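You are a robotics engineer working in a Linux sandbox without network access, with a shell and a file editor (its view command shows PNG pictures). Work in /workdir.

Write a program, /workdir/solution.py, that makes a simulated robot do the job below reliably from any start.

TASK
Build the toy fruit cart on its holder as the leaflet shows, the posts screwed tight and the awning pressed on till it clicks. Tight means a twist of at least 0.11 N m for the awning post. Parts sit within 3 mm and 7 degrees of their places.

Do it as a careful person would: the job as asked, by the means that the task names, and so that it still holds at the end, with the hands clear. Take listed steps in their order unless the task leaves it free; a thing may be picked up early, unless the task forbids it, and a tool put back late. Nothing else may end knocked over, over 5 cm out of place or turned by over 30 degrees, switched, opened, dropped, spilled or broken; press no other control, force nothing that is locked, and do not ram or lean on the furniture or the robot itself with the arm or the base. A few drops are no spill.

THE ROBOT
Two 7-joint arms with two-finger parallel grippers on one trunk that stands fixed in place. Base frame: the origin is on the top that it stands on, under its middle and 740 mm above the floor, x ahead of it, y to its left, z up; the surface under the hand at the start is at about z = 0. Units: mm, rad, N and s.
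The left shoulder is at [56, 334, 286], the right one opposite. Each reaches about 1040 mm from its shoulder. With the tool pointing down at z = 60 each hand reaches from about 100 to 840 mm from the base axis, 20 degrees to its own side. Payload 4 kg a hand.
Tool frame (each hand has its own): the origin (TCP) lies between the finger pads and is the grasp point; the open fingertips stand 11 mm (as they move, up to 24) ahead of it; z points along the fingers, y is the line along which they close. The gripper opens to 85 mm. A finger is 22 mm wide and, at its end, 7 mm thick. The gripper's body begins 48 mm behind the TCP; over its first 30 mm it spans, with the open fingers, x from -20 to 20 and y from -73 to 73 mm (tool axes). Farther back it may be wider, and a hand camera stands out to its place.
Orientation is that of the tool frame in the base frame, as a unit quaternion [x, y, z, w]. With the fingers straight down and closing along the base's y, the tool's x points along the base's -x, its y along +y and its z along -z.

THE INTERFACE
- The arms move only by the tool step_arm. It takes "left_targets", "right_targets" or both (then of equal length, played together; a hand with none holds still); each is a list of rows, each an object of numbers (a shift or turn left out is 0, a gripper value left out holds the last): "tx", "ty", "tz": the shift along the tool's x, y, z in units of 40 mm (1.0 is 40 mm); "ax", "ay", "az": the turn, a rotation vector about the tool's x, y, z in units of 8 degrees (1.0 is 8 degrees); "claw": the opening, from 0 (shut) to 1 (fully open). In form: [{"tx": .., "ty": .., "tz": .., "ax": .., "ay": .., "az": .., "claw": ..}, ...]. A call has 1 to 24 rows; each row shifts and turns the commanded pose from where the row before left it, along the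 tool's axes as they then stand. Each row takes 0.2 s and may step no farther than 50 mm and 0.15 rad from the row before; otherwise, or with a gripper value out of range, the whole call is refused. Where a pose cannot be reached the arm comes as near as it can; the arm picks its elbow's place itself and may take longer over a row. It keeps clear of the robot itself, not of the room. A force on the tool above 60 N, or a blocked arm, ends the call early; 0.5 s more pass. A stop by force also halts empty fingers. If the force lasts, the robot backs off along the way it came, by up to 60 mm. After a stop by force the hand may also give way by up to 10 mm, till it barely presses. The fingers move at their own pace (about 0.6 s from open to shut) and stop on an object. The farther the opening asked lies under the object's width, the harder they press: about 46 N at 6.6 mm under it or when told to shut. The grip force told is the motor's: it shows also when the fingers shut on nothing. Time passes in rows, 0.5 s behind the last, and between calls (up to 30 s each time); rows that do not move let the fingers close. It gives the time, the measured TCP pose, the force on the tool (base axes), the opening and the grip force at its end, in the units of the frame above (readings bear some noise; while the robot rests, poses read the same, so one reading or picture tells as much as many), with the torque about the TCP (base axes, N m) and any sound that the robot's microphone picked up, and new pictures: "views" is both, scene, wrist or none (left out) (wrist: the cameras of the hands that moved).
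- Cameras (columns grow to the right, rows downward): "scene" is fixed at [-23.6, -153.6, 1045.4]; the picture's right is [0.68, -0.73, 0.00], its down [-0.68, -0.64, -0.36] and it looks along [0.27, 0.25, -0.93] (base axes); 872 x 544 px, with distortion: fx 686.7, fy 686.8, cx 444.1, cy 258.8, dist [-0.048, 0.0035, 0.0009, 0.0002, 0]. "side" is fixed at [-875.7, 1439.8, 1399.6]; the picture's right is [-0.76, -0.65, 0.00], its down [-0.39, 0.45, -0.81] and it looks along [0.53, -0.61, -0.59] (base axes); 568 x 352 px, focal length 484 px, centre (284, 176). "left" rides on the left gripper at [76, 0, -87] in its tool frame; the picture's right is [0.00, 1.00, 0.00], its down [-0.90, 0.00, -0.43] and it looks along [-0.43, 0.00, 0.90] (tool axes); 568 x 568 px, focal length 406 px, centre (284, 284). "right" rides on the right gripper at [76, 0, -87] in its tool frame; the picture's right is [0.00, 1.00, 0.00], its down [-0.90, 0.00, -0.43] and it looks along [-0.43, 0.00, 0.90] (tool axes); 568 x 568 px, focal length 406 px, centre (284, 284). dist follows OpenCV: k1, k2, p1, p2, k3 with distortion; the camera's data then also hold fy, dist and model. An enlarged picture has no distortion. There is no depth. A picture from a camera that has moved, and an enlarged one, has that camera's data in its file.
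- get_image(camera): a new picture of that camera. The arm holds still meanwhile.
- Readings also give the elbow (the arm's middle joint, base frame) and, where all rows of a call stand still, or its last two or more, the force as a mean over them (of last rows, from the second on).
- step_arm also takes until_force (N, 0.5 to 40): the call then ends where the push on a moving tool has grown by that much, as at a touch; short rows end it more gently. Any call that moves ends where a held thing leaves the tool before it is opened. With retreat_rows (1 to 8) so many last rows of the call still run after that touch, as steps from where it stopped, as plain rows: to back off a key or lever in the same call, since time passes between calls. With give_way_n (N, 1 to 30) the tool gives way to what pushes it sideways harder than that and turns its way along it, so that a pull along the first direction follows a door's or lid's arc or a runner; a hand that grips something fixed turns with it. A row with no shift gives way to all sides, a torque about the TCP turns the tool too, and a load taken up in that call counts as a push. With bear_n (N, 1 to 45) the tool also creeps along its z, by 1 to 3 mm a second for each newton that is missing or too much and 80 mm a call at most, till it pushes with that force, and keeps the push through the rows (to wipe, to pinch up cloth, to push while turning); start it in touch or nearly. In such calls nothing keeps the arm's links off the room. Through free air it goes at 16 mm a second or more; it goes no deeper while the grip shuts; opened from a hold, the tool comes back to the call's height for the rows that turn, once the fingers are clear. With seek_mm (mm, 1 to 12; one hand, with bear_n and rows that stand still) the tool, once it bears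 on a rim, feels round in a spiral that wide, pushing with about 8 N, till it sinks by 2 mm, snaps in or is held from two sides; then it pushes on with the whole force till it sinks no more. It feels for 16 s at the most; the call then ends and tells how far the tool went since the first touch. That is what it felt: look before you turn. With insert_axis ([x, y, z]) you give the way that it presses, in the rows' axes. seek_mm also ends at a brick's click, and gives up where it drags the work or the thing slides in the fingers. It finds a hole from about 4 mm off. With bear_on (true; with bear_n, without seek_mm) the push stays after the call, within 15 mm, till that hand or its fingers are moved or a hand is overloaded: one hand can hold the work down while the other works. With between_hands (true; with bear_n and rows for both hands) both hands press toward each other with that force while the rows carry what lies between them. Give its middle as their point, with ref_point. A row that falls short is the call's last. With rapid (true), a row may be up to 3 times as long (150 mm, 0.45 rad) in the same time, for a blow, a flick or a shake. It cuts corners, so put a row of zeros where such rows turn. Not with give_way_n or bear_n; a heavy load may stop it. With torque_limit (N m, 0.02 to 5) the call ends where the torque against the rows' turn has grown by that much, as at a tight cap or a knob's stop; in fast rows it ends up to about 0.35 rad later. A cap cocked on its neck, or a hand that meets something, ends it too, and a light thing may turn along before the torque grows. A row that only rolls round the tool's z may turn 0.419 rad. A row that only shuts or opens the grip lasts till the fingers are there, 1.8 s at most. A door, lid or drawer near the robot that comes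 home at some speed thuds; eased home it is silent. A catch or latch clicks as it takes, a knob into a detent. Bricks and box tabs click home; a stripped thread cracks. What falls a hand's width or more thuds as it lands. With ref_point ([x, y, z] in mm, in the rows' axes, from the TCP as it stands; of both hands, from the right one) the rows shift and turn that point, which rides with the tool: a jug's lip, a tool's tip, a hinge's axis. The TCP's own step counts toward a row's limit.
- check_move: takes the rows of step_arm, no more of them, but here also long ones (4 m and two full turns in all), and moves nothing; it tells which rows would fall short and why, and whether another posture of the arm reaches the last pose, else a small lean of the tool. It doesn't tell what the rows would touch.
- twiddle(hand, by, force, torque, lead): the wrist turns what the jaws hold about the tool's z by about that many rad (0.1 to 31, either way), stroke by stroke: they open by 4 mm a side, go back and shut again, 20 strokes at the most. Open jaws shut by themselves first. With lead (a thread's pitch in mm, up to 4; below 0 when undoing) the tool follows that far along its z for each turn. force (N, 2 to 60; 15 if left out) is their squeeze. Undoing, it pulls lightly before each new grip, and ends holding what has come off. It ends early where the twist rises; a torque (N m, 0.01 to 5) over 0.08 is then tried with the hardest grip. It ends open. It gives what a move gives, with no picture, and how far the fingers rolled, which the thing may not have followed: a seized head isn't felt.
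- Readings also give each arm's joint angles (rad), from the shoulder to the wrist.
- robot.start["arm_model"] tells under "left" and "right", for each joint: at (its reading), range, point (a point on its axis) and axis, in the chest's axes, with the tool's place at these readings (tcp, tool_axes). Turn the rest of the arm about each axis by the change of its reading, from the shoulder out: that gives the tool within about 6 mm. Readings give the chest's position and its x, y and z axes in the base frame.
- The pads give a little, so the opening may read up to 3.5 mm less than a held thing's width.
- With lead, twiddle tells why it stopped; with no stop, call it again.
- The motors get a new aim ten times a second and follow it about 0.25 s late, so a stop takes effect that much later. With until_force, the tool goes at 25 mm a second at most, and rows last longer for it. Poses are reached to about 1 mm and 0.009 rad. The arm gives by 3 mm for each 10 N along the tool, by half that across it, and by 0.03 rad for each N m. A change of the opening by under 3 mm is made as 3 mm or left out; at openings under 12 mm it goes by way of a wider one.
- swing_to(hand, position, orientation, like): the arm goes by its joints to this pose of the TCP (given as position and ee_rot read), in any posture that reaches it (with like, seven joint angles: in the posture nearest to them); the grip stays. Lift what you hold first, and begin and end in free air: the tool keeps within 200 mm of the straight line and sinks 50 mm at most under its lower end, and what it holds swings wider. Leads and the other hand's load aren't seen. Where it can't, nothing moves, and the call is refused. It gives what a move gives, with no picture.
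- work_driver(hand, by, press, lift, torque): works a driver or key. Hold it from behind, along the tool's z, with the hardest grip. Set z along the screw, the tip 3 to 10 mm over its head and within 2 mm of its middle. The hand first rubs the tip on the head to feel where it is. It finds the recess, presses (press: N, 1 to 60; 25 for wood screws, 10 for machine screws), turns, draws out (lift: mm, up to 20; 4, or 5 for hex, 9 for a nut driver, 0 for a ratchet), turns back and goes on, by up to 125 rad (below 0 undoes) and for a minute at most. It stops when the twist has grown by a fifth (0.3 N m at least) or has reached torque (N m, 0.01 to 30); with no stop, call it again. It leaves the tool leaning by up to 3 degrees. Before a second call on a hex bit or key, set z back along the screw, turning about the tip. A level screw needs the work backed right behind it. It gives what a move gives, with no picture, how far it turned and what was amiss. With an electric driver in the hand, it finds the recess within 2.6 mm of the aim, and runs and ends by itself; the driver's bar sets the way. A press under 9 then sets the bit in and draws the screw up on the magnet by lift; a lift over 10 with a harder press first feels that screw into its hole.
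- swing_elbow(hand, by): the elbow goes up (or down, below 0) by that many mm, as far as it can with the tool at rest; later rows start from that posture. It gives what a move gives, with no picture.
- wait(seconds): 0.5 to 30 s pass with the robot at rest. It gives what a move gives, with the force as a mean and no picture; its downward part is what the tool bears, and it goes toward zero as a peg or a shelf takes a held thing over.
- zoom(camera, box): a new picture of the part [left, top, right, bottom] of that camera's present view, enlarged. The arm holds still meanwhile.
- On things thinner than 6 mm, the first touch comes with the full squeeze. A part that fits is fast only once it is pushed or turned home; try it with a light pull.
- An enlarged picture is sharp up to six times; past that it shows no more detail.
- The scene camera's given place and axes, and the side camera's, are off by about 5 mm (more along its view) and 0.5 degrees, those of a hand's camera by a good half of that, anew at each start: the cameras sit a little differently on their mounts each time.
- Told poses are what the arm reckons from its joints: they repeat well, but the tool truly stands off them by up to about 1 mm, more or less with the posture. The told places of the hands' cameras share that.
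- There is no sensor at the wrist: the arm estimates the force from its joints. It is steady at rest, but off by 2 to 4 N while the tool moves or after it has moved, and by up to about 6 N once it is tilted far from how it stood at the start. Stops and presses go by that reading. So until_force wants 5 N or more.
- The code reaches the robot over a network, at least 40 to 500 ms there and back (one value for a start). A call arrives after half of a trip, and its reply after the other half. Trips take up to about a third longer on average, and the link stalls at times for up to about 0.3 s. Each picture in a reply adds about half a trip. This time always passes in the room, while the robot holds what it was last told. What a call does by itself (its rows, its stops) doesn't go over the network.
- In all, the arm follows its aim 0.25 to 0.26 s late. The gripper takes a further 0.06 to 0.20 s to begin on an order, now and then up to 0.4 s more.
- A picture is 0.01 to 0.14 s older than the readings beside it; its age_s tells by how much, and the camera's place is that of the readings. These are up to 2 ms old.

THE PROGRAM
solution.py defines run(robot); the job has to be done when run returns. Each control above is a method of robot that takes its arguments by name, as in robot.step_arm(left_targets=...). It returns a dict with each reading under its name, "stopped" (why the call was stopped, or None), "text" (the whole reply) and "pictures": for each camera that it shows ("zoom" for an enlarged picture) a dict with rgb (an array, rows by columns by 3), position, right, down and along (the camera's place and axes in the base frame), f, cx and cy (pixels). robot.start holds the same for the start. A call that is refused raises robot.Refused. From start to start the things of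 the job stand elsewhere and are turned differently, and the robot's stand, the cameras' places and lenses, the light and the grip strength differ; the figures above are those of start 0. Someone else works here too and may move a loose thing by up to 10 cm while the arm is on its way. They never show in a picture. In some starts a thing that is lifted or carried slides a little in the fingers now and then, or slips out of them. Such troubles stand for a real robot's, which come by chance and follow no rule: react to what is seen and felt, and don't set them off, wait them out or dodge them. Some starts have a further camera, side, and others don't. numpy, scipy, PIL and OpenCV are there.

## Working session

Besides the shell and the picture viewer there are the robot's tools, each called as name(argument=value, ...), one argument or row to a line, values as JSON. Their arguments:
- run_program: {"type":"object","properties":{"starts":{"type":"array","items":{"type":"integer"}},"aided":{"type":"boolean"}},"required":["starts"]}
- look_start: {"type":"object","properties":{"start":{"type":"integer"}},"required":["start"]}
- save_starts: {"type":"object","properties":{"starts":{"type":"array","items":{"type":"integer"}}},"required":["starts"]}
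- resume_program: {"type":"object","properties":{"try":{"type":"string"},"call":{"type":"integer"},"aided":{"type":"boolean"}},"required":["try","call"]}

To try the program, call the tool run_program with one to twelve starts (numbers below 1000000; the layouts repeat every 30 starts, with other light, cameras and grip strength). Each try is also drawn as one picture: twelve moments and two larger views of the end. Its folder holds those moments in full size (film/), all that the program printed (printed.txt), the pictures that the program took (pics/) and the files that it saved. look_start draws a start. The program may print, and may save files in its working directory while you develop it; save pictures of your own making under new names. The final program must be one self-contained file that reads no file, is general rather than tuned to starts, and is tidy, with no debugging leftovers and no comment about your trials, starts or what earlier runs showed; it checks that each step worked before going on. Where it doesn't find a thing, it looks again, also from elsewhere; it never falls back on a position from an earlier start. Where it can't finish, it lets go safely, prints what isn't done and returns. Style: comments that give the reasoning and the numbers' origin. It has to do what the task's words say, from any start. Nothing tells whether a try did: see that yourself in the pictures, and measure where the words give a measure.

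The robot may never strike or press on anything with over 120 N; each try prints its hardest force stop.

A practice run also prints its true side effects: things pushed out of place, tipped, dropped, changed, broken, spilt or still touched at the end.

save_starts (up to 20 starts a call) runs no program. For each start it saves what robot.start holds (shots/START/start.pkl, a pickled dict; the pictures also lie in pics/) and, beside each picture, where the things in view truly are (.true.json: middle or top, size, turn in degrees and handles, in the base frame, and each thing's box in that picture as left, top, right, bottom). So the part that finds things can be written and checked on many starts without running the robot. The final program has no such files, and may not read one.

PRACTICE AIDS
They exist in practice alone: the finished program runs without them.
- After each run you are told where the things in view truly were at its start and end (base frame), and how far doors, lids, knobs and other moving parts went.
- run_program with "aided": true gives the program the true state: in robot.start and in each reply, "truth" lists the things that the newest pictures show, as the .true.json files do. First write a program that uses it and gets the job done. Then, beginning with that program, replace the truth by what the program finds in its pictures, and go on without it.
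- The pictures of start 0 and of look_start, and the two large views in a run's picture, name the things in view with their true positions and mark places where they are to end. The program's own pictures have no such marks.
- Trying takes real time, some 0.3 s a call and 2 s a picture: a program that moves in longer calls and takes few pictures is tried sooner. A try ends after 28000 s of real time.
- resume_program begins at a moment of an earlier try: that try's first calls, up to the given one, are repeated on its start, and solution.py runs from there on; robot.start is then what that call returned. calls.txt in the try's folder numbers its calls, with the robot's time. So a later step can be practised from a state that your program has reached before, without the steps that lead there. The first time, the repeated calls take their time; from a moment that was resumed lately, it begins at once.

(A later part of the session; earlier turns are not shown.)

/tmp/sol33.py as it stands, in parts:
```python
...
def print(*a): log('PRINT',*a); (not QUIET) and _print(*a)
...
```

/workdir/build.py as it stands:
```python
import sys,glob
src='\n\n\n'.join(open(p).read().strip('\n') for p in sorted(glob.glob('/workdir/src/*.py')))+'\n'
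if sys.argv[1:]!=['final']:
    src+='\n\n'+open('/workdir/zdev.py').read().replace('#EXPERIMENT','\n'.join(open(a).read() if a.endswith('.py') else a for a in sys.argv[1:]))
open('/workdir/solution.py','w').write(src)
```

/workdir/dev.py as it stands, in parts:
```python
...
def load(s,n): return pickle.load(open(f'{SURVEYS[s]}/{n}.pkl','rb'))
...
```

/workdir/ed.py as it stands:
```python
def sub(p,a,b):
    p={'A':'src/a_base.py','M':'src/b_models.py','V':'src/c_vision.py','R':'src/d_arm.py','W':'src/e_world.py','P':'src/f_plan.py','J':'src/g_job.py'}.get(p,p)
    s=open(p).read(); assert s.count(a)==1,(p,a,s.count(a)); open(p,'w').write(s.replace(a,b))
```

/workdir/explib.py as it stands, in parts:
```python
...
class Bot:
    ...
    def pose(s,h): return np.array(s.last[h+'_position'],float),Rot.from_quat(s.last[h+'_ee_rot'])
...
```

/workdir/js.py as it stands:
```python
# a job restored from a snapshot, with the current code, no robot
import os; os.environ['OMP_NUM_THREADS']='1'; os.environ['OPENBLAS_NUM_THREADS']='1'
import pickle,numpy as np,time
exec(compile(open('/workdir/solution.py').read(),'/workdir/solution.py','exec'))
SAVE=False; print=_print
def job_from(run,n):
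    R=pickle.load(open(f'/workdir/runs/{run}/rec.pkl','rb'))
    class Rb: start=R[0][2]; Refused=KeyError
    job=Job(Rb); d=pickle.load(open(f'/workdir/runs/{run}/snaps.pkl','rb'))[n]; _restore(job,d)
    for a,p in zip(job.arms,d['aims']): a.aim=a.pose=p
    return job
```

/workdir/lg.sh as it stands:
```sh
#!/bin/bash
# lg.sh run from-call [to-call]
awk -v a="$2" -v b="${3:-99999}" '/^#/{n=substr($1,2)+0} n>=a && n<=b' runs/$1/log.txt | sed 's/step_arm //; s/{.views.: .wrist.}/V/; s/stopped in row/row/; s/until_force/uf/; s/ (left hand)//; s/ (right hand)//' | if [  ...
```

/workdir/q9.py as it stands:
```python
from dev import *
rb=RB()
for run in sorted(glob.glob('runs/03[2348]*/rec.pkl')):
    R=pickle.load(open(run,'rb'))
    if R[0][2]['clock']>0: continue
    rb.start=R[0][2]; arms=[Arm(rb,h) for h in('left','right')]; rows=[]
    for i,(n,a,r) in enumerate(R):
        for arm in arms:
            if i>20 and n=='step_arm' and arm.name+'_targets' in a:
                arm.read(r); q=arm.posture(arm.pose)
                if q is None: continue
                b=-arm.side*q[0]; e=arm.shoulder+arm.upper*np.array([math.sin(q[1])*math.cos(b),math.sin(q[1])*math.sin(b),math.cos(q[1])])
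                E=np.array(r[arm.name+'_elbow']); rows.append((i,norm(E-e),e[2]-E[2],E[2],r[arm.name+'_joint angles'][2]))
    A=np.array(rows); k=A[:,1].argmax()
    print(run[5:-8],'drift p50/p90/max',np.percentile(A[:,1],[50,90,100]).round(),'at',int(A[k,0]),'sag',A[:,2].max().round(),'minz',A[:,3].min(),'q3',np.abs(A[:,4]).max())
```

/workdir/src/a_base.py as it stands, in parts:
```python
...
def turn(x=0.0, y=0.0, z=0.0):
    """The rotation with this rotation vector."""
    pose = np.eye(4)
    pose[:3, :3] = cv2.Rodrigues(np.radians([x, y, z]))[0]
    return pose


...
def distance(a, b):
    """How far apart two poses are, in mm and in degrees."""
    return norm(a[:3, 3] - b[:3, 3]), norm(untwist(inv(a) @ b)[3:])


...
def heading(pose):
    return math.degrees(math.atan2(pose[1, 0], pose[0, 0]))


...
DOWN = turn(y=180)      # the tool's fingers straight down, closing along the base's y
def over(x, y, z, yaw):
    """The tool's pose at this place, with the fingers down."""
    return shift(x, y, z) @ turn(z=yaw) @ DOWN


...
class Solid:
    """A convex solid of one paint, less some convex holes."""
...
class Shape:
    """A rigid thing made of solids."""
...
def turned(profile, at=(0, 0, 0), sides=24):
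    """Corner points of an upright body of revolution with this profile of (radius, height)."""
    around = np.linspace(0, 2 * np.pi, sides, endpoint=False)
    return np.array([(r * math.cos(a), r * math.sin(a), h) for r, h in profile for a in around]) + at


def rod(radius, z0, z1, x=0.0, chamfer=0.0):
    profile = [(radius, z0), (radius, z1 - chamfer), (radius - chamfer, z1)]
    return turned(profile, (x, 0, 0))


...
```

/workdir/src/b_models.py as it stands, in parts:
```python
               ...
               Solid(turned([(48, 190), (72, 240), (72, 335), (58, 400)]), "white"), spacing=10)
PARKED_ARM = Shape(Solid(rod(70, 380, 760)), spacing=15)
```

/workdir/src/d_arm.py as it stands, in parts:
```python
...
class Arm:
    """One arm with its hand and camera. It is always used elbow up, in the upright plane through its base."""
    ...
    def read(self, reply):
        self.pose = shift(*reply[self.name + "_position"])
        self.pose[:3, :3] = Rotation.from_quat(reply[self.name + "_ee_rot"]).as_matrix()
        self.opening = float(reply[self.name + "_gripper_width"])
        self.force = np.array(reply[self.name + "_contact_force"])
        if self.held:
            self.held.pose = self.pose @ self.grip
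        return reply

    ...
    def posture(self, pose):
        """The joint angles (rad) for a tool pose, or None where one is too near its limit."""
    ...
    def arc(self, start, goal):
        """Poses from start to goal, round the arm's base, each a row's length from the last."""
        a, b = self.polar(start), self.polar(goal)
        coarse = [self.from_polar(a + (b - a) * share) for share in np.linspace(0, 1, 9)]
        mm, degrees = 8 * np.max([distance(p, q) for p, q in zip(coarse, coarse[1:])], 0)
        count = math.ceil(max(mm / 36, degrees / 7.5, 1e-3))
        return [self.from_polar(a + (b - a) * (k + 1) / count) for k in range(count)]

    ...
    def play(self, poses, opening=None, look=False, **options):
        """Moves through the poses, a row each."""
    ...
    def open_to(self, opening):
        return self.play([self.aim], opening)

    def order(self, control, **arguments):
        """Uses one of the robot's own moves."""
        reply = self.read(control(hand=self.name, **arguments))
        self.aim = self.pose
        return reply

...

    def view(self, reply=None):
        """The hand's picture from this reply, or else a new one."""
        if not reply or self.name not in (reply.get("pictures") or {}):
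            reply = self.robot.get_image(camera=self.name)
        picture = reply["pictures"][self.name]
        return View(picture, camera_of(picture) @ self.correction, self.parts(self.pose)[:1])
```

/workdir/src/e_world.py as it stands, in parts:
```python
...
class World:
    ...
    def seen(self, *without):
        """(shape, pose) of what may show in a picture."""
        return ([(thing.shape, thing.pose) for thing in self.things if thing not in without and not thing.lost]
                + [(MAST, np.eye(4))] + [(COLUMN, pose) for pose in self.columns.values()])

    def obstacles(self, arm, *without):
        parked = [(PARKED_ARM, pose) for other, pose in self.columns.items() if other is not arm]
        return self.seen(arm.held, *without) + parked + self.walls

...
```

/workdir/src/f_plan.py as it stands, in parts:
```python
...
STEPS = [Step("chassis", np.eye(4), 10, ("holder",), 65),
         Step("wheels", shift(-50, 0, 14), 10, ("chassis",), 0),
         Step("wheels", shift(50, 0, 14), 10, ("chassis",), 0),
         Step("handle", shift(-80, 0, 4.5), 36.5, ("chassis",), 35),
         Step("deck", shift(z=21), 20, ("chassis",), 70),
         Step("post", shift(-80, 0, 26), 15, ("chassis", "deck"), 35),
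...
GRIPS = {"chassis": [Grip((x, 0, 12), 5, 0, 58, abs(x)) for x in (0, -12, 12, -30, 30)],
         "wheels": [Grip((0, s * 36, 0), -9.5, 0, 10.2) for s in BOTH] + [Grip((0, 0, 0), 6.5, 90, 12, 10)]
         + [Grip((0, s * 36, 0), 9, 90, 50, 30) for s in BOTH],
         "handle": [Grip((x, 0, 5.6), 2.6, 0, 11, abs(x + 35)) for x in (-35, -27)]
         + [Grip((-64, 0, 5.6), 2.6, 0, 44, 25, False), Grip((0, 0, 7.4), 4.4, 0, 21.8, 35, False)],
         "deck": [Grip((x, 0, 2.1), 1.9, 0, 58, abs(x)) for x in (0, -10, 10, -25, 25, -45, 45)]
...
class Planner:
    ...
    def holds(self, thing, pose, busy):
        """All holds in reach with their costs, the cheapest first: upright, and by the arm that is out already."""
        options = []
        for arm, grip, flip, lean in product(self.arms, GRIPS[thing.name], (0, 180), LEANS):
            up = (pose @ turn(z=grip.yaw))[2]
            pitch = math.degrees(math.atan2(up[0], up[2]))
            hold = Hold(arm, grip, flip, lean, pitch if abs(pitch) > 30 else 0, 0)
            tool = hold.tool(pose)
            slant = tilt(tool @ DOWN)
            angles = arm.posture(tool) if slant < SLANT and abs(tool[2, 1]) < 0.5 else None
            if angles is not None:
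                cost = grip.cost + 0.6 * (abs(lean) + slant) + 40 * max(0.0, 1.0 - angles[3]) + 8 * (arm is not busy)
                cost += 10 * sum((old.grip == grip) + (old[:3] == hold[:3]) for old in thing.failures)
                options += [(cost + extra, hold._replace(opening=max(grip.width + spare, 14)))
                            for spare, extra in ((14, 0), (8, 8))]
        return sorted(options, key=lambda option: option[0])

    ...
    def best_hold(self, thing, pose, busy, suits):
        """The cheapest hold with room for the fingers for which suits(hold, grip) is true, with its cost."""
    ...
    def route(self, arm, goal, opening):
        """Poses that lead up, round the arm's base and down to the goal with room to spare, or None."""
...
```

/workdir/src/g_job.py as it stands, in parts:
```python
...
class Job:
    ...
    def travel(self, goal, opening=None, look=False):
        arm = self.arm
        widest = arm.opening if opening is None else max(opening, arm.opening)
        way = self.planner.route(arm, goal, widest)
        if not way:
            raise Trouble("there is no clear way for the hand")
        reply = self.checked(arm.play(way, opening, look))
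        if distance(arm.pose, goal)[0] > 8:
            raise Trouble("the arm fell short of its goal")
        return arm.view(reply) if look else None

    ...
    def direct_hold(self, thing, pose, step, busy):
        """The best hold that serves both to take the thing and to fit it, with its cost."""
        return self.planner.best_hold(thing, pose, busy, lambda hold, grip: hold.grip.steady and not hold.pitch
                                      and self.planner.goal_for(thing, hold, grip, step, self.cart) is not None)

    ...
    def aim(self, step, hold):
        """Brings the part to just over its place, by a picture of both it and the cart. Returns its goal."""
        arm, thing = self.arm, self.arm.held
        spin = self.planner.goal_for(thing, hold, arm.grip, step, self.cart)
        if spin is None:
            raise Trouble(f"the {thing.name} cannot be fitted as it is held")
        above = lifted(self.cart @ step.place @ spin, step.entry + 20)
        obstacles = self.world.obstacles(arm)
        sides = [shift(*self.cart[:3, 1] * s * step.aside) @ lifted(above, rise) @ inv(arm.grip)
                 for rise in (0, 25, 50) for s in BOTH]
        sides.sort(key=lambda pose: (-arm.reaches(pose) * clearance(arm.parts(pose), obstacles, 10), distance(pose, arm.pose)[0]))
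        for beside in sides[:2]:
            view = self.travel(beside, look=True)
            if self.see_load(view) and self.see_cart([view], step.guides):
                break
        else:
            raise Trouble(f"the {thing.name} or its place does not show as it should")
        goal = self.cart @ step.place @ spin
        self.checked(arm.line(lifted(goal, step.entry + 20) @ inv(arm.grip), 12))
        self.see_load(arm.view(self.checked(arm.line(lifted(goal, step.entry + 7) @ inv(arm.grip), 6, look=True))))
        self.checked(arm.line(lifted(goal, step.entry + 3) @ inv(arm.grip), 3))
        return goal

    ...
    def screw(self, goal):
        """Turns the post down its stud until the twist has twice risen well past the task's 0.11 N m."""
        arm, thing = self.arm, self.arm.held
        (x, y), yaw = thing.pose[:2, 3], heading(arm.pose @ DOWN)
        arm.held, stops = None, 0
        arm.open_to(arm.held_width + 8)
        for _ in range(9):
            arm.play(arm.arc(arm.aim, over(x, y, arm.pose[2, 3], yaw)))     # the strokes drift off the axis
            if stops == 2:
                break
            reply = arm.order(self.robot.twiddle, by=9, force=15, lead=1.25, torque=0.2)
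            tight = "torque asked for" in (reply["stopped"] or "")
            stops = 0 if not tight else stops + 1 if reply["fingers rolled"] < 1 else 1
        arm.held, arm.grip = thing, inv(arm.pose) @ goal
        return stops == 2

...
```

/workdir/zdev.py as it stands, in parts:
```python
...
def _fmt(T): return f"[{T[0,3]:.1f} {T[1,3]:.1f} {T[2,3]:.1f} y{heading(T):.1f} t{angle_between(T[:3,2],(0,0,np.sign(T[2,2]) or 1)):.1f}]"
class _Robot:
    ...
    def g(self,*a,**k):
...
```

```bash
cd /workdir && W=200 ./lg.sh 038_start237 225 245 | head -40; python3 - <<'E'
import pickle
R=pickle.load(open('/workdir/runs/038_start237/rec.pkl','rb'))
for i in range(228,244):
    n,a,r=R[i]
    for h in('left','right'):
        if a.get('hand')==h or h+'_targets' in a: print(i,n,h,r[h+'_joint angles'],r[h+'_elbow'],r.get('fingers rolled'))
print(R[0][2]['arm_model']['left']['range'],R[0][2]['arm_model']['right']['range'])
E
```

```text
#225 left n24 V t=759 [226.5 -195.2 157.8 y-8.4 t0.3] w30.4 F[-0.6 -0.2  0.3]  
   sight post [229.5 -197.8 0.4 y-5.7 t0.2] d[ 3.7  -2.69  0.38 -0.05  0.17  2.73] share 0.99 score 97.77 fit123
#226 left n1  t=760 [230.5 -197.6 144.6 y-8.4 t0.2] w30.4 F[-2.1 -0.5  0.6]  
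#227 left n13 {'uf': 10} t=763 [229.7 -197.4 96.9 y-8.4 t0.2] w30.4 F[-0.8  0.4  0.4]  
#228 left n1  t=765 [229.6 -197.3 97.0 y-8.4 t0.2] w15.7 F[-0.8  0.4  0.8]  
#229 left n5  t=766 [230.4 -197.4 115.9 y-8.4 t0.3] w15.7 F[-0.5 -0.3 -2.3]  
== aim post left lean0 pitch0 flip0 ((0, 0, 84), 12, 0, 16) o30
#230 left n21 V t=771 [211.3 51.2 175.2 y90.6 t0.2] w15.7 F[-0.4  0.  -1.9]  
   see_load post [211.4 51.4 78.6 y90.6 t0.1] d[-0.1  -0.13 -0.04 -0.04  0.   -0.03] share 0.38 score 29.80 fit124
   swung post [211.4 51.2 79.4 y90.6 t0.2] d[ 0.47 -0.1  -0.78  0.02 -0.23 -0.03] share 0.38 score 30.42 fit125
   swung post [212.0 74.7 77.1 y90.7 t13.9] d[-3.73 -0.45  3.85  0.33 -2.03 -0.06] share 0.24 score 15.02 fit126
   swung post [210.9 84.5 86.0 y90.5 t24.9] d[ 0.  0.  0.  0. -0. -0.] share 0.00 score 0.00 fit127
   swung post [210.9 98.7 94.5 y90.5 t37.4] d[-0.37  0.04  0.42  0.05  2.52  0.06] share 0.10 score 7.32 fit128
   swung post [210.0 112.0 106.6 y90.2 t51.5] d[-0.27  0.29  1.92 -0.22  3.42 -0.05] share 0.04 score 9.85 fit129
   swung post [209.1 129.0 131.4 y89.7 t72.3] d[-2.09  0.31  2.14 -0.39 -2.39 -0.57] share 0.07 score 8.47 fit130
   swung post [211.6 49.9 81.2 y90.6 t4.0] d[-1.4   0.31 -2.33  0.34 -8.12 -0.14] share 0.38 score 21.94 fit131
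   swung post [212.0 18.7 84.3 y90.4 t25.4] d[-1.11 -0.51  1.76 -0.04  0.33  0.19] share 0.11 score 7.86 fit132
   swung post [212.1 1.5 93.6 y90.2 t39.5] d[ 0.01 -0.54  2.84 -0.03 -0.55  0.31] share 0.10 score 7.37 fit133
   swung post [212.4 -12.4 108.8 y90.3 t57.0] d[-2.91 -0.15  5.39  0.14  1.95 -0.06] share 0.06 score 3.94 fit134
   swung post [212.5 -24.8 127.1 y89.2 t70.7] d[ 1.59 -0.65  3.84  0.26  0.61  0.41] share 0.05 score 5.08 fit135
   see_cart guide [245.1 130.9 16.3 y-89.5 t0.1] d[ 0.54 -0.58  0.31  0.06 -0.11 -0.16] share 0.69 score 137.13 fit136
#231 left n3  t=773 [245.5 50.6 173.4 y90.6 t0.2] w15.7 F[-2.  -1.2  0.3]  
#232 left n4 V t=775 [245.7 50.6 160.9 y90.6 t0.0] w15.7 F[ 0.5 -0.3  0.6]  
   see_load post [246.2 51.0 64.3 y90.7 t0.2] d[-0.05 -0.26  0.01  0.13  0.11 -0.11] share 0.48 score 33.06 fit137
   swung post [246.2 51.1 63.7 y90.6 t0.3] d[-0.64 -0.22  0.63  0.12  0.37 -0.04] share 0.49 score 33.57 fit138
   swung post [246.4 78.6 60.9 y90.6 t15.2] d[-6.01 -0.32  6.34  0.36 -3.14  0.01] share 0.31 score 18.32 fit139
   swung post [245.4 84.2 71.9 y90.6 t25.1] d[ 0.  0.  0.  0. -0.  0.] share 0.00 score 0.00 fit140
   swung post [245.2 96.5 79.4 y90.5 t37.9] d[1.99 0.16 1.76 0.04 2.2  0.11] share 0.00 score 7.08 fit141
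   swung post [243.6 113.7 89.8 y90.3 t52.0] d[-1.93  0.3   5.04 -0.53  3.08 -0.47] share 0.06 score 9.32 fit142
   swung post [244.2 127.6 111.7 y90.3 t69.4] d[-3.54  0.09  3.91 -0.19  0.69 -0.34] share 0.08 score 10.32 fit143
   swung post [246.2 47.7 67.2 y90.5 t7.3] d[-5.23 -0.34 -2.22  0.02 -4.63  0.03] share 0.52 score 25.49 fit144
   swung post [246.2 22.0 70.2 y90.5 t32.2] d[-15.19  -0.24   6.15  -0.05   7.23   0.08] share 0.20 score 12.23 fit145
   swung post [245.3 8.4 80.0 y90.7 t39.2] d[-7.    0.27  1.85 -0.42 -0.7   0.18] share 0.11 score 11.21 fit146
   swung post [246.2 -6.1 94.0 y90.4 t51.1] d[-3.01 -0.17 -0.7  -0.08 -3.85  0.25] share 0.06 score 7.63 fit147
   swung post [246.7 -18.9 104.4 y90.8 t65.3] d[-0.28  0.24  5.39 -0.02 -4.68 -0.34] share 0.04 score 4.99 fit148
#233 left n2  t=776 [244.9 50.1 156.1 y90.1 t0.0] w15.7 F[-0.6 -1.   0.7]  
== insert post  
#234 left n11 {'uf': 6} t=779 [245.1 49.4 143.4 y90.1 t0.1] w15.7 F[ 0.5 -0.7  0.2] row 10: TOUCH 
#235 get_image left n0 {'camera': 'left'}
   see_load post [245.6 50.1 46.8 y90.1 t0.1] d[-0.17 -0.08 -0.    0.   -0.19  0.01] share 0.35 score 26.33 fit149
228 step_arm left [1.049, 0.82, -0.38, 1.384, 0.325, 1.0, 1.792] [217.1, 68.0, 575.0] None
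229 step_arm left [1.044, 0.796, -0.391, 1.365, 0.316, 1.042, 1.801] [215.9, 75.0, 581.9] None
230 step_arm left [1.035, 0.206, -0.04, 2.11, 0.01, 0.826, 0.48] [109.1, 258.9, 698.0] None
231 step_arm left [0.962, 0.246, -0.021, 2.061, 0.005, 0.834, 0.574] [123.1, 249.0, 694.1] None
232 step_arm left [0.962, 0.269, -0.023, 2.08, 0.007, 0.791, 0.572] [129.1, 241.0, 691.1] None
233 step_arm left [0.997, 0.278, 0.017, 2.089, -0.009, 0.775, 0.595] [127.0, 236.1, 690.1] None
234 step_arm left [0.991, 0.304, 0.012, 2.108, -0.009, 0.73, 0.597] [133.1, 227.0, 686.8] None
236 step_arm left [0.991, 0.304, 0.014, 2.108, -0.009, 0.728, 0.597] [132.9, 228.0, 686.9] None
237 step_arm left [0.988, 0.302, 0.014, 2.112, -0.009, 0.726, 0.6] [132.8, 229.1, 688.1] None
238 twiddle left [0.127, 0.668, -1.274, 2.089, 0.798, 0.99, 2.452] [315.0, 307.2, 620.0] 9.006
239 step_arm left [0.312, 1.543, -2.145, 2.094, 1.239, 2.049, 3.065] [465.0, 214.9, 303.0] None
240 step_arm left [0.314, 1.541, -2.143, 2.096, 1.236, 2.046, 3.061] [465.2, 215.0, 304.1] None
241 twiddle left [0.093, 1.016, -1.627, 2.089, 1.058, 1.34, 3.002] [414.1, 309.2, 513.1] 9.006
242 step_arm left [0.311, 1.553, -2.15, 2.096, 1.244, 2.049, 3.063] [465.0, 215.9, 298.0] None
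243 twiddle left [0.15, 0.635, -1.222, 2.093, 0.759, 0.949, 0.567] [304.0, 303.1, 628.0] 7.034
[[-3.05433, 3.05433], [-2.19911, 2.19911], [-3.05433, 3.05433], [0.03491, 2.53073], [-3.05433, 3.05433], [-2.04204, 2.04204], [-3.05433, 3.05433]] [[-3.05433, 3.05433], [-2.19911, 2.19911], [-3.05433, 3.05433], [0.03491, 2.53073], [-3.05433, 3.05433], [-2.04204, 2.04204], [-3.05433, 3.05433]]
```

```bash
cd /workdir && python3 q9.py 2>&1 | head -50
```

```text
032_start2 drift p50/p90/max [ 64.  78. 158.] at 40 sag 41.0 minz 365.0 q3 2.323
032_start7 drift p50/p90/max [ 73. 190. 295.] at 508 sag 162.0 minz 359.1 q3 1.543
033_start12 drift p50/p90/max [ 54. 117. 141.] at 147 sag 45.0 minz 444.8 q3 0.937
033_start14 drift p50/p90/max [ 59. 132. 288.] at 57 sag 139.0 minz 467.1 q3 1.463
033_start15 drift p50/p90/max [ 28. 105. 378.] at 453 sag 163.0 minz 427.8 q3 1.379
033_start16 drift p50/p90/max [ 67. 142. 267.] at 265 sag 95.0 minz 456.1 q3 1.759
033_start17 drift p50/p90/max [ 37. 147. 244.] at 108 sag 93.0 minz 462.0 q3 1.3
033_start19 drift p50/p90/max [ 45. 146. 484.] at 399 sag 305.0 minz 399.0 q3 2.627
033_start21 drift p50/p90/max [ 60. 161. 182.] at 93 sag 68.0 minz 449.9 q3 1.272
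033_start22 drift p50/p90/max [ 45. 118. 429.] at 188 sag 339.0 minz 298.0 q3 2.304
034_start45 drift p50/p90/max [ 44. 167. 190.] at 176 sag 69.0 minz 446.0 q3 1.384
034_start49 drift p50/p90/max [ 48. 125. 282.] at 47 sag 89.0 minz 474.3 q3 1.084
034_start53 drift p50/p90/max [ 40.  98. 220.] at 183 sag 86.0 minz 500.0 q3 1.133
034_start54 drift p50/p90/max [29. 61. 67.] at 45 sag 8.0 minz 674.1 q3 0.763
034_start55 drift p50/p90/max [ 52. 122. 220.] at 132 sag 71.0 minz 441.9 q3 1.393
034_start56 drift p50/p90/max [ 60. 171. 367.] at 58 sag 204.0 minz 434.8 q3 1.852
034_start58 drift p50/p90/max [ 67. 176. 329.] at 267 sag 174.0 minz 461.1 q3 1.552
034_start59 drift p50/p90/max [ 44. 110. 228.] at 69 sag 86.0 minz 489.0 q3 1.271
038_start211 drift p50/p90/max [ 36. 110. 137.] at 48 sag 34.0 minz 467.9 q3 1.087
038_start213 drift p50/p90/max [ 30. 141. 161.] at 93 sag 43.0 minz 486.0 q3 1.251
038_start220 drift p50/p90/max [ 41. 133. 245.] at 155 sag 82.0 minz 468.1 q3 1.567
038_start223 drift p50/p90/max [ 61. 231. 278.] at 63 sag 236.0 minz 299.8 q3 2.171
038_start228 drift p50/p90/max [ 43. 151. 288.] at 46 sag 107.0 minz 422.9 q3 1.71
038_start230 drift p50/p90/max [ 49. 119. 197.] at 132 sag 66.0 minz 489.1 q3 1.421
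038_start237 drift p50/p90/max [ 47. 122. 513.] at 242 sag 389.0 minz 298.0 q3 2.15
038_start45 drift p50/p90/max [ 41. 153. 174.] at 49 sag 67.0 minz 447.1 q3 1.138
038_start53 drift p50/p90/max [ 36.  90. 111.] at 46 sag 24.0 minz 499.0 q3 0.84
038_start54 drift p50/p90/max [ 40. 122. 140.] at 252 sag 31.0 minz 479.0 q3 1.038
```

```bash
cd /workdir && python3 - <<'E'
from ed import sub
sub('M','''PARKED_ARM = Shape(Solid(rod(70, 380, 760)), spacing=15)''','''PARKED_ARM = Shape(Solid(rod(70, 380, 760)), spacing=15)

# The robot refuses to bring a hand within about 8 mm of that base: plans keep 12 mm off.
COLUMN_GUARD = Shape(Solid(rod(60, 0, 190)), Solid(turned([(60, 187), (84, 237), (84, 337), (70, 402)])), spacing=10)''')
sub('W','''        parked = [(PARKED_ARM, pose) for other, pose in self.columns.items() if other is not arm]
        return self.seen(arm.held, *without) + parked + self.walls''','''        guards = [(COLUMN_GUARD, pose) for pose in self.columns.values()]
        parked = [(PARKED_ARM, pose) for other, pose in self.columns.items() if other is not arm]
        return self.seen(arm.held, *without) + guards + parked + self.walls''')
sub('R','''        self.force = np.array(reply[self.name + "_contact_force"])
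''','''        self.elbow = np.array(reply[self.name + "_elbow"])
        self.last_joint = math.degrees(reply[self.name + "_joint angles"][6])
''')
sub('R','''    def view(self, reply=None):''','''    def lift_elbow(self):
        """Rows let the elbow drift sideways and down, where it would come near the leaflet or the mast."""
        angles = self.posture(self.pose)
        sag = 0 if angles is None else self.shoulder[2] + self.upper * math.cos(angles[1]) - self.elbow[2]
        if sag > 50:
            self.order(self.robot.swing_elbow, by=float(sag))

    def unwind(self, goal, last_joint):
        """Rolls back to a pose with the fingers down, the way round that takes the last joint to where it was there."""
        rolled = self.side * (last_joint - self.last_joint)
        rolled += (heading(self.pose @ inv(goal)) - rolled + 180) % 360 - 180
        count = math.ceil(abs(rolled) / 7 + 1e-3)
        self.play([goal @ turn(z=rolled * ((k + 1) / count - 1)) for k in range(count)])
        self.lift_elbow()

    def view(self, reply=None):''')
sub('J','''        arm = self.arm
        widest =''','''        arm = self.arm
        arm.lift_elbow()
        widest =''')
sub('J','''        (x, y), yaw = thing.pose[:2, 3], heading(arm.pose @ DOWN)
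        arm.held, stops = None, 0
        arm.open_to(arm.held_width + 8)
        for _ in range(9):
            arm.play(arm.arc(arm.aim, over(x, y, arm.pose[2, 3], yaw)))     # the strokes drift off the axis
''','''        (x, y), yaw, last_joint = thing.pose[:2, 3], heading(arm.pose @ DOWN), arm.last_joint
        arm.held, stops = None, 0
        arm.open_to(arm.held_width + 8)
        for _ in range(9):
            arm.unwind(over(x, y, arm.pose[2, 3], yaw), last_joint)     # the strokes drift off the axis
''')
sub('J','''        for beside in sides[:2]:
''','''        for _, beside in zip(range(2), (pose for pose in sides if self.planner.route(arm, pose, arm.opening))):
''')
sub('P','''sum((old.grip == grip) + (old[:3] == hold[:3]) for old in thing.failures)''','''sum((old.arm is arm) + (old.grip == grip) + (old[:3] == hold[:3]) for old in thing.failures)''')
E
grep -n "\.force" src/*.py zdev.py *.py | grep -v "^solution" | head; python3 build.py
cat > q10.py <<'E'
exec(open('js.py').read())
import pickle
# unwind direction on recorded twiddles
for run in ('038_start237','033_start22','038_start53','038_start211'):
    R=pickle.load(open(f'runs/{run}/rec.pkl','rb'))
    class Rb: start=R[0][2]; Refused=KeyError
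    arms={h:Arm(Rb,h) for h in('left','right')}
    for i,(n,a,r) in enumerate(R):
        if n=='twiddle':
            arm=arms[a['hand']]; arm.read(R[i-1][2]); g=arm.pose; lj=arm.last_joint; arm.read(r)
            rolled=arm.side*(lj-arm.last_joint); r2=rolled+(heading(arm.pose@inv(g))-rolled+180)%360-180
            first=g@turn(z=-r2)
            print(run,i,arm.name,round(lj),round(arm.last_joint),round(rolled),round(r2),np.round(distance(first,arm.pose),1))
for run in ('038_start223','038_start237'):
    S=pickle.load(open(f'runs/{run}/snaps.pkl','rb'))
    job=job_from(run,min(S)); P=job.planner
    for th in job.world.things:
        if th.name in GRIPS:
            st=[s for s in STEPS if s.name==th.name][0]
            c,h=job.direct_hold(th,th.pose,st,job.arm)
            c2,h2=P.best_hold(th,th.pose,job.arm,lambda *a:True)
            print(run,th.name,_fmt(th.pose),round(c) if h else None,h and (h.arm.name,h.grip[:3],h.flip,h.lean,h.opening),'| any',round(c2) if h2 else None)
E
python3 q10.py 2>&1 | head -90
```

```text
038_start237 211 right 17 -125 -142 -156 [2.4 0.2]
038_start237 213 right 10 -126 -137 -156 [1.2 0.2]
038_start237 215 right 9 -43 -51 -59 [2.8 0.3]
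038_start237 217 right 8 3 -5 -6 [2.  0.1]
038_start237 238 left 34 140 -106 -156 [2.  0.5]
038_start237 241 left 175 172 3 24 [3.5 0.7]
038_start237 243 left 175 32 143 183 [0.6 0.4]
038_start237 245 left -2 2 -4 -5 [0.8 0.2]
033_start22 155 right 27 -109 -136 -156 [3.  0.5]
033_start22 157 right 20 -110 -130 -156 [2.8 0.3]
033_start22 159 right 20 -129 -149 -182 [2.5 0.3]
033_start22 162 right 24 19 -5 -6 [1.7 0.4]
033_start22 184 left 28 151 -123 -156 [1.9 0.5]
033_start22 187 left 175 169 7 24 [3.5 0.5]
033_start22 189 left 175 32 144 181 [2.9 0.6]
033_start22 191 left 10 20 -9 -11 [0.7 0.3]
038_start53 135 left -111 21 -132 -156 [2.6 0.5]
038_start53 137 left -114 18 -132 -156 [2.3 0.6]
038_start53 139 left -116 38 -155 -182 [2.3 0.7]
038_start53 142 left -117 -111 -6 -7 [1.1 0.3]
038_start53 164 right -118 -89 29 25 [2.5 0.7]
038_start53 166 right -110 -88 21 25 [2.5 0.3]
038_start53 168 right -109 -109 -1 -3 [2.2 0.7]
038_start53 170 right -107 -111 -4 -4 [1.8 0.5]
038_start211 141 left -118 12 -130 -156 [1.5 0.3]
038_start211 143 left -125 8 -133 -156 [2.4 0.3]
038_start211 145 left -127 30 -157 -182 [3.2 0.3]
038_start211 148 left -128 -124 -4 -4 [1.9 0.1]
038_start211 171 right -118 -87 32 24 [1.7 0.3]
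038_start211 173 right -106 -87 20 24 [3.1 0.2]
038_start211 175 right -106 -104 3 0 [2.2 0.3]
038_start211 177 right -103 -109 -6 -6 [1.1 0.3]
038_start223 awning [443.1 -241.9 -0.0 y7.5 t0.0] 8 ('right', ((0, 0, 27.6), 4.6, 0), 180, 0, 33.8) | any 8
038_start223 chassis [179.4 306.7 0.0 y83.6 t0.0] 94 ('left', ((30, 0, 12), 5, 0), 180, -45, 66) | any 74
038_start223 wheels [151.1 59.4 24.8 y0.1 t0.2] 0 ('left', ((0, -36, 0), -9.5, 0), 0, 0, 24.2) | any 0
038_start223 wheels [-28.5 208.8 24.9 y20.3 t0.0] 8 ('right', ((0, -36, 0), -9.5, 0), 0, 0, 24.2) | any 8
038_start223 post [335.7 -375.9 -0.0 y-12.0 t0.0] 8 ('right', ((0, 0, 84), 12, 0), 180, 0, 30) | any 8
038_start223 post [276.7 -201.1 -0.0 y13.1 t0.0] 0 ('left', ((0, 0, 84), 12, 0), 0, 0, 30) | any 0
038_start223 handle [153.3 -60.6 0.5 y-0.1 t0.2] 0 ('left', ((-35, 0, 5.6), 2.6, 0), 0, 0, 25) | any 0
038_start223 purple [192.8 -138.7 -0.0 y80.1 t0.0] 0 ('left', ((0, 0, 12.5), 0, 0), 0, 0, 58) | any 0
038_start223 orange [161.5 -364.8 -0.0 y121.9 t0.0] 70 ('right', ((0, 0, 12.5), 0, 0), 0, -32, 58) | any 36
038_start223 green [240.4 -305.5 -0.0 y42.3 t0.0] 4 ('left', ((0, 0, 12.5), 0, 0), 180, 0, 58) | any 4
038_start223 deck [326.2 16.4 0.0 y87.5 t0.0] 0 ('left', ((0, 0, 2.1), 1.9, 0), 0, 0, 72) | any 0
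038_start223 sign [365.7 200.8 4.0 y96.2 t0.0] 0 ('left', ((0, 0, 25), 7, 90), 0, 0, 71.6) | any 0
038_start237 awning [497.2 -161.2 0.0 y38.7 t0.0] 0 ('right', ((0, 0, 27.6), 4.6, 0), 0, 0, 33.8) | any 0
038_start237 chassis [174.7 402.3 -0.0 y103.7 t0.0] 56 ('left', ((0, 0, 12), 5, 0), 180, -40, 72) | any 56
038_start237 wheels [149.8 210.2 24.8 y-0.2 t0.2] 0 ('right', ((0, -36, 0), -9.5, 0), 0, 0, 24.2) | any 0
038_start237 wheels [304.7 406.6 24.9 y83.2 t0.0] 8 ('left', ((0, -36, 0), -9.5, 0), 0, 0, 24.2) | any 8
038_start237 post [321.1 -147.8 0.0 y16.5 t0.0] 0 ('right', ((0, 0, 84), 12, 0), 0, 0, 30) | any 0
038_start237 post [226.0 -195.1 0.0 y-8.5 t0.0] 8 ('left', ((0, 0, 84), 12, 0), 0, 0, 30) | any 8
038_start237 handle [101.6 59.5 -0.0 y113.2 t0.0] None None | any 62
038_start237 purple [175.8 -316.4 0.0 y90.4 t0.0] None None | any 33
038_start237 orange [357.1 -301.7 0.0 y11.4 t0.0] 0 ('right', ((0, 0, 12.5), 0, 0), 180, 0, 58) | any 0
038_start237 green [50.0 -200.0 0.0 y166.2 t0.0] 27 ('left', ((0, 0, 12.5), 0, 0), 180, -16, 58) | any 27
038_start237 deck [371.3 90.2 -0.0 y90.0 t0.0] 19 ('right', ((0, 0, 2.1), 1.9, 0), 0, 0, 66) | any 19
038_start237 sign [316.3 298.3 4.0 y105.7 t0.0] 8 ('left', ((0, 0, 25), 7, 90), 0, 0, 71.6) | any 8
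```

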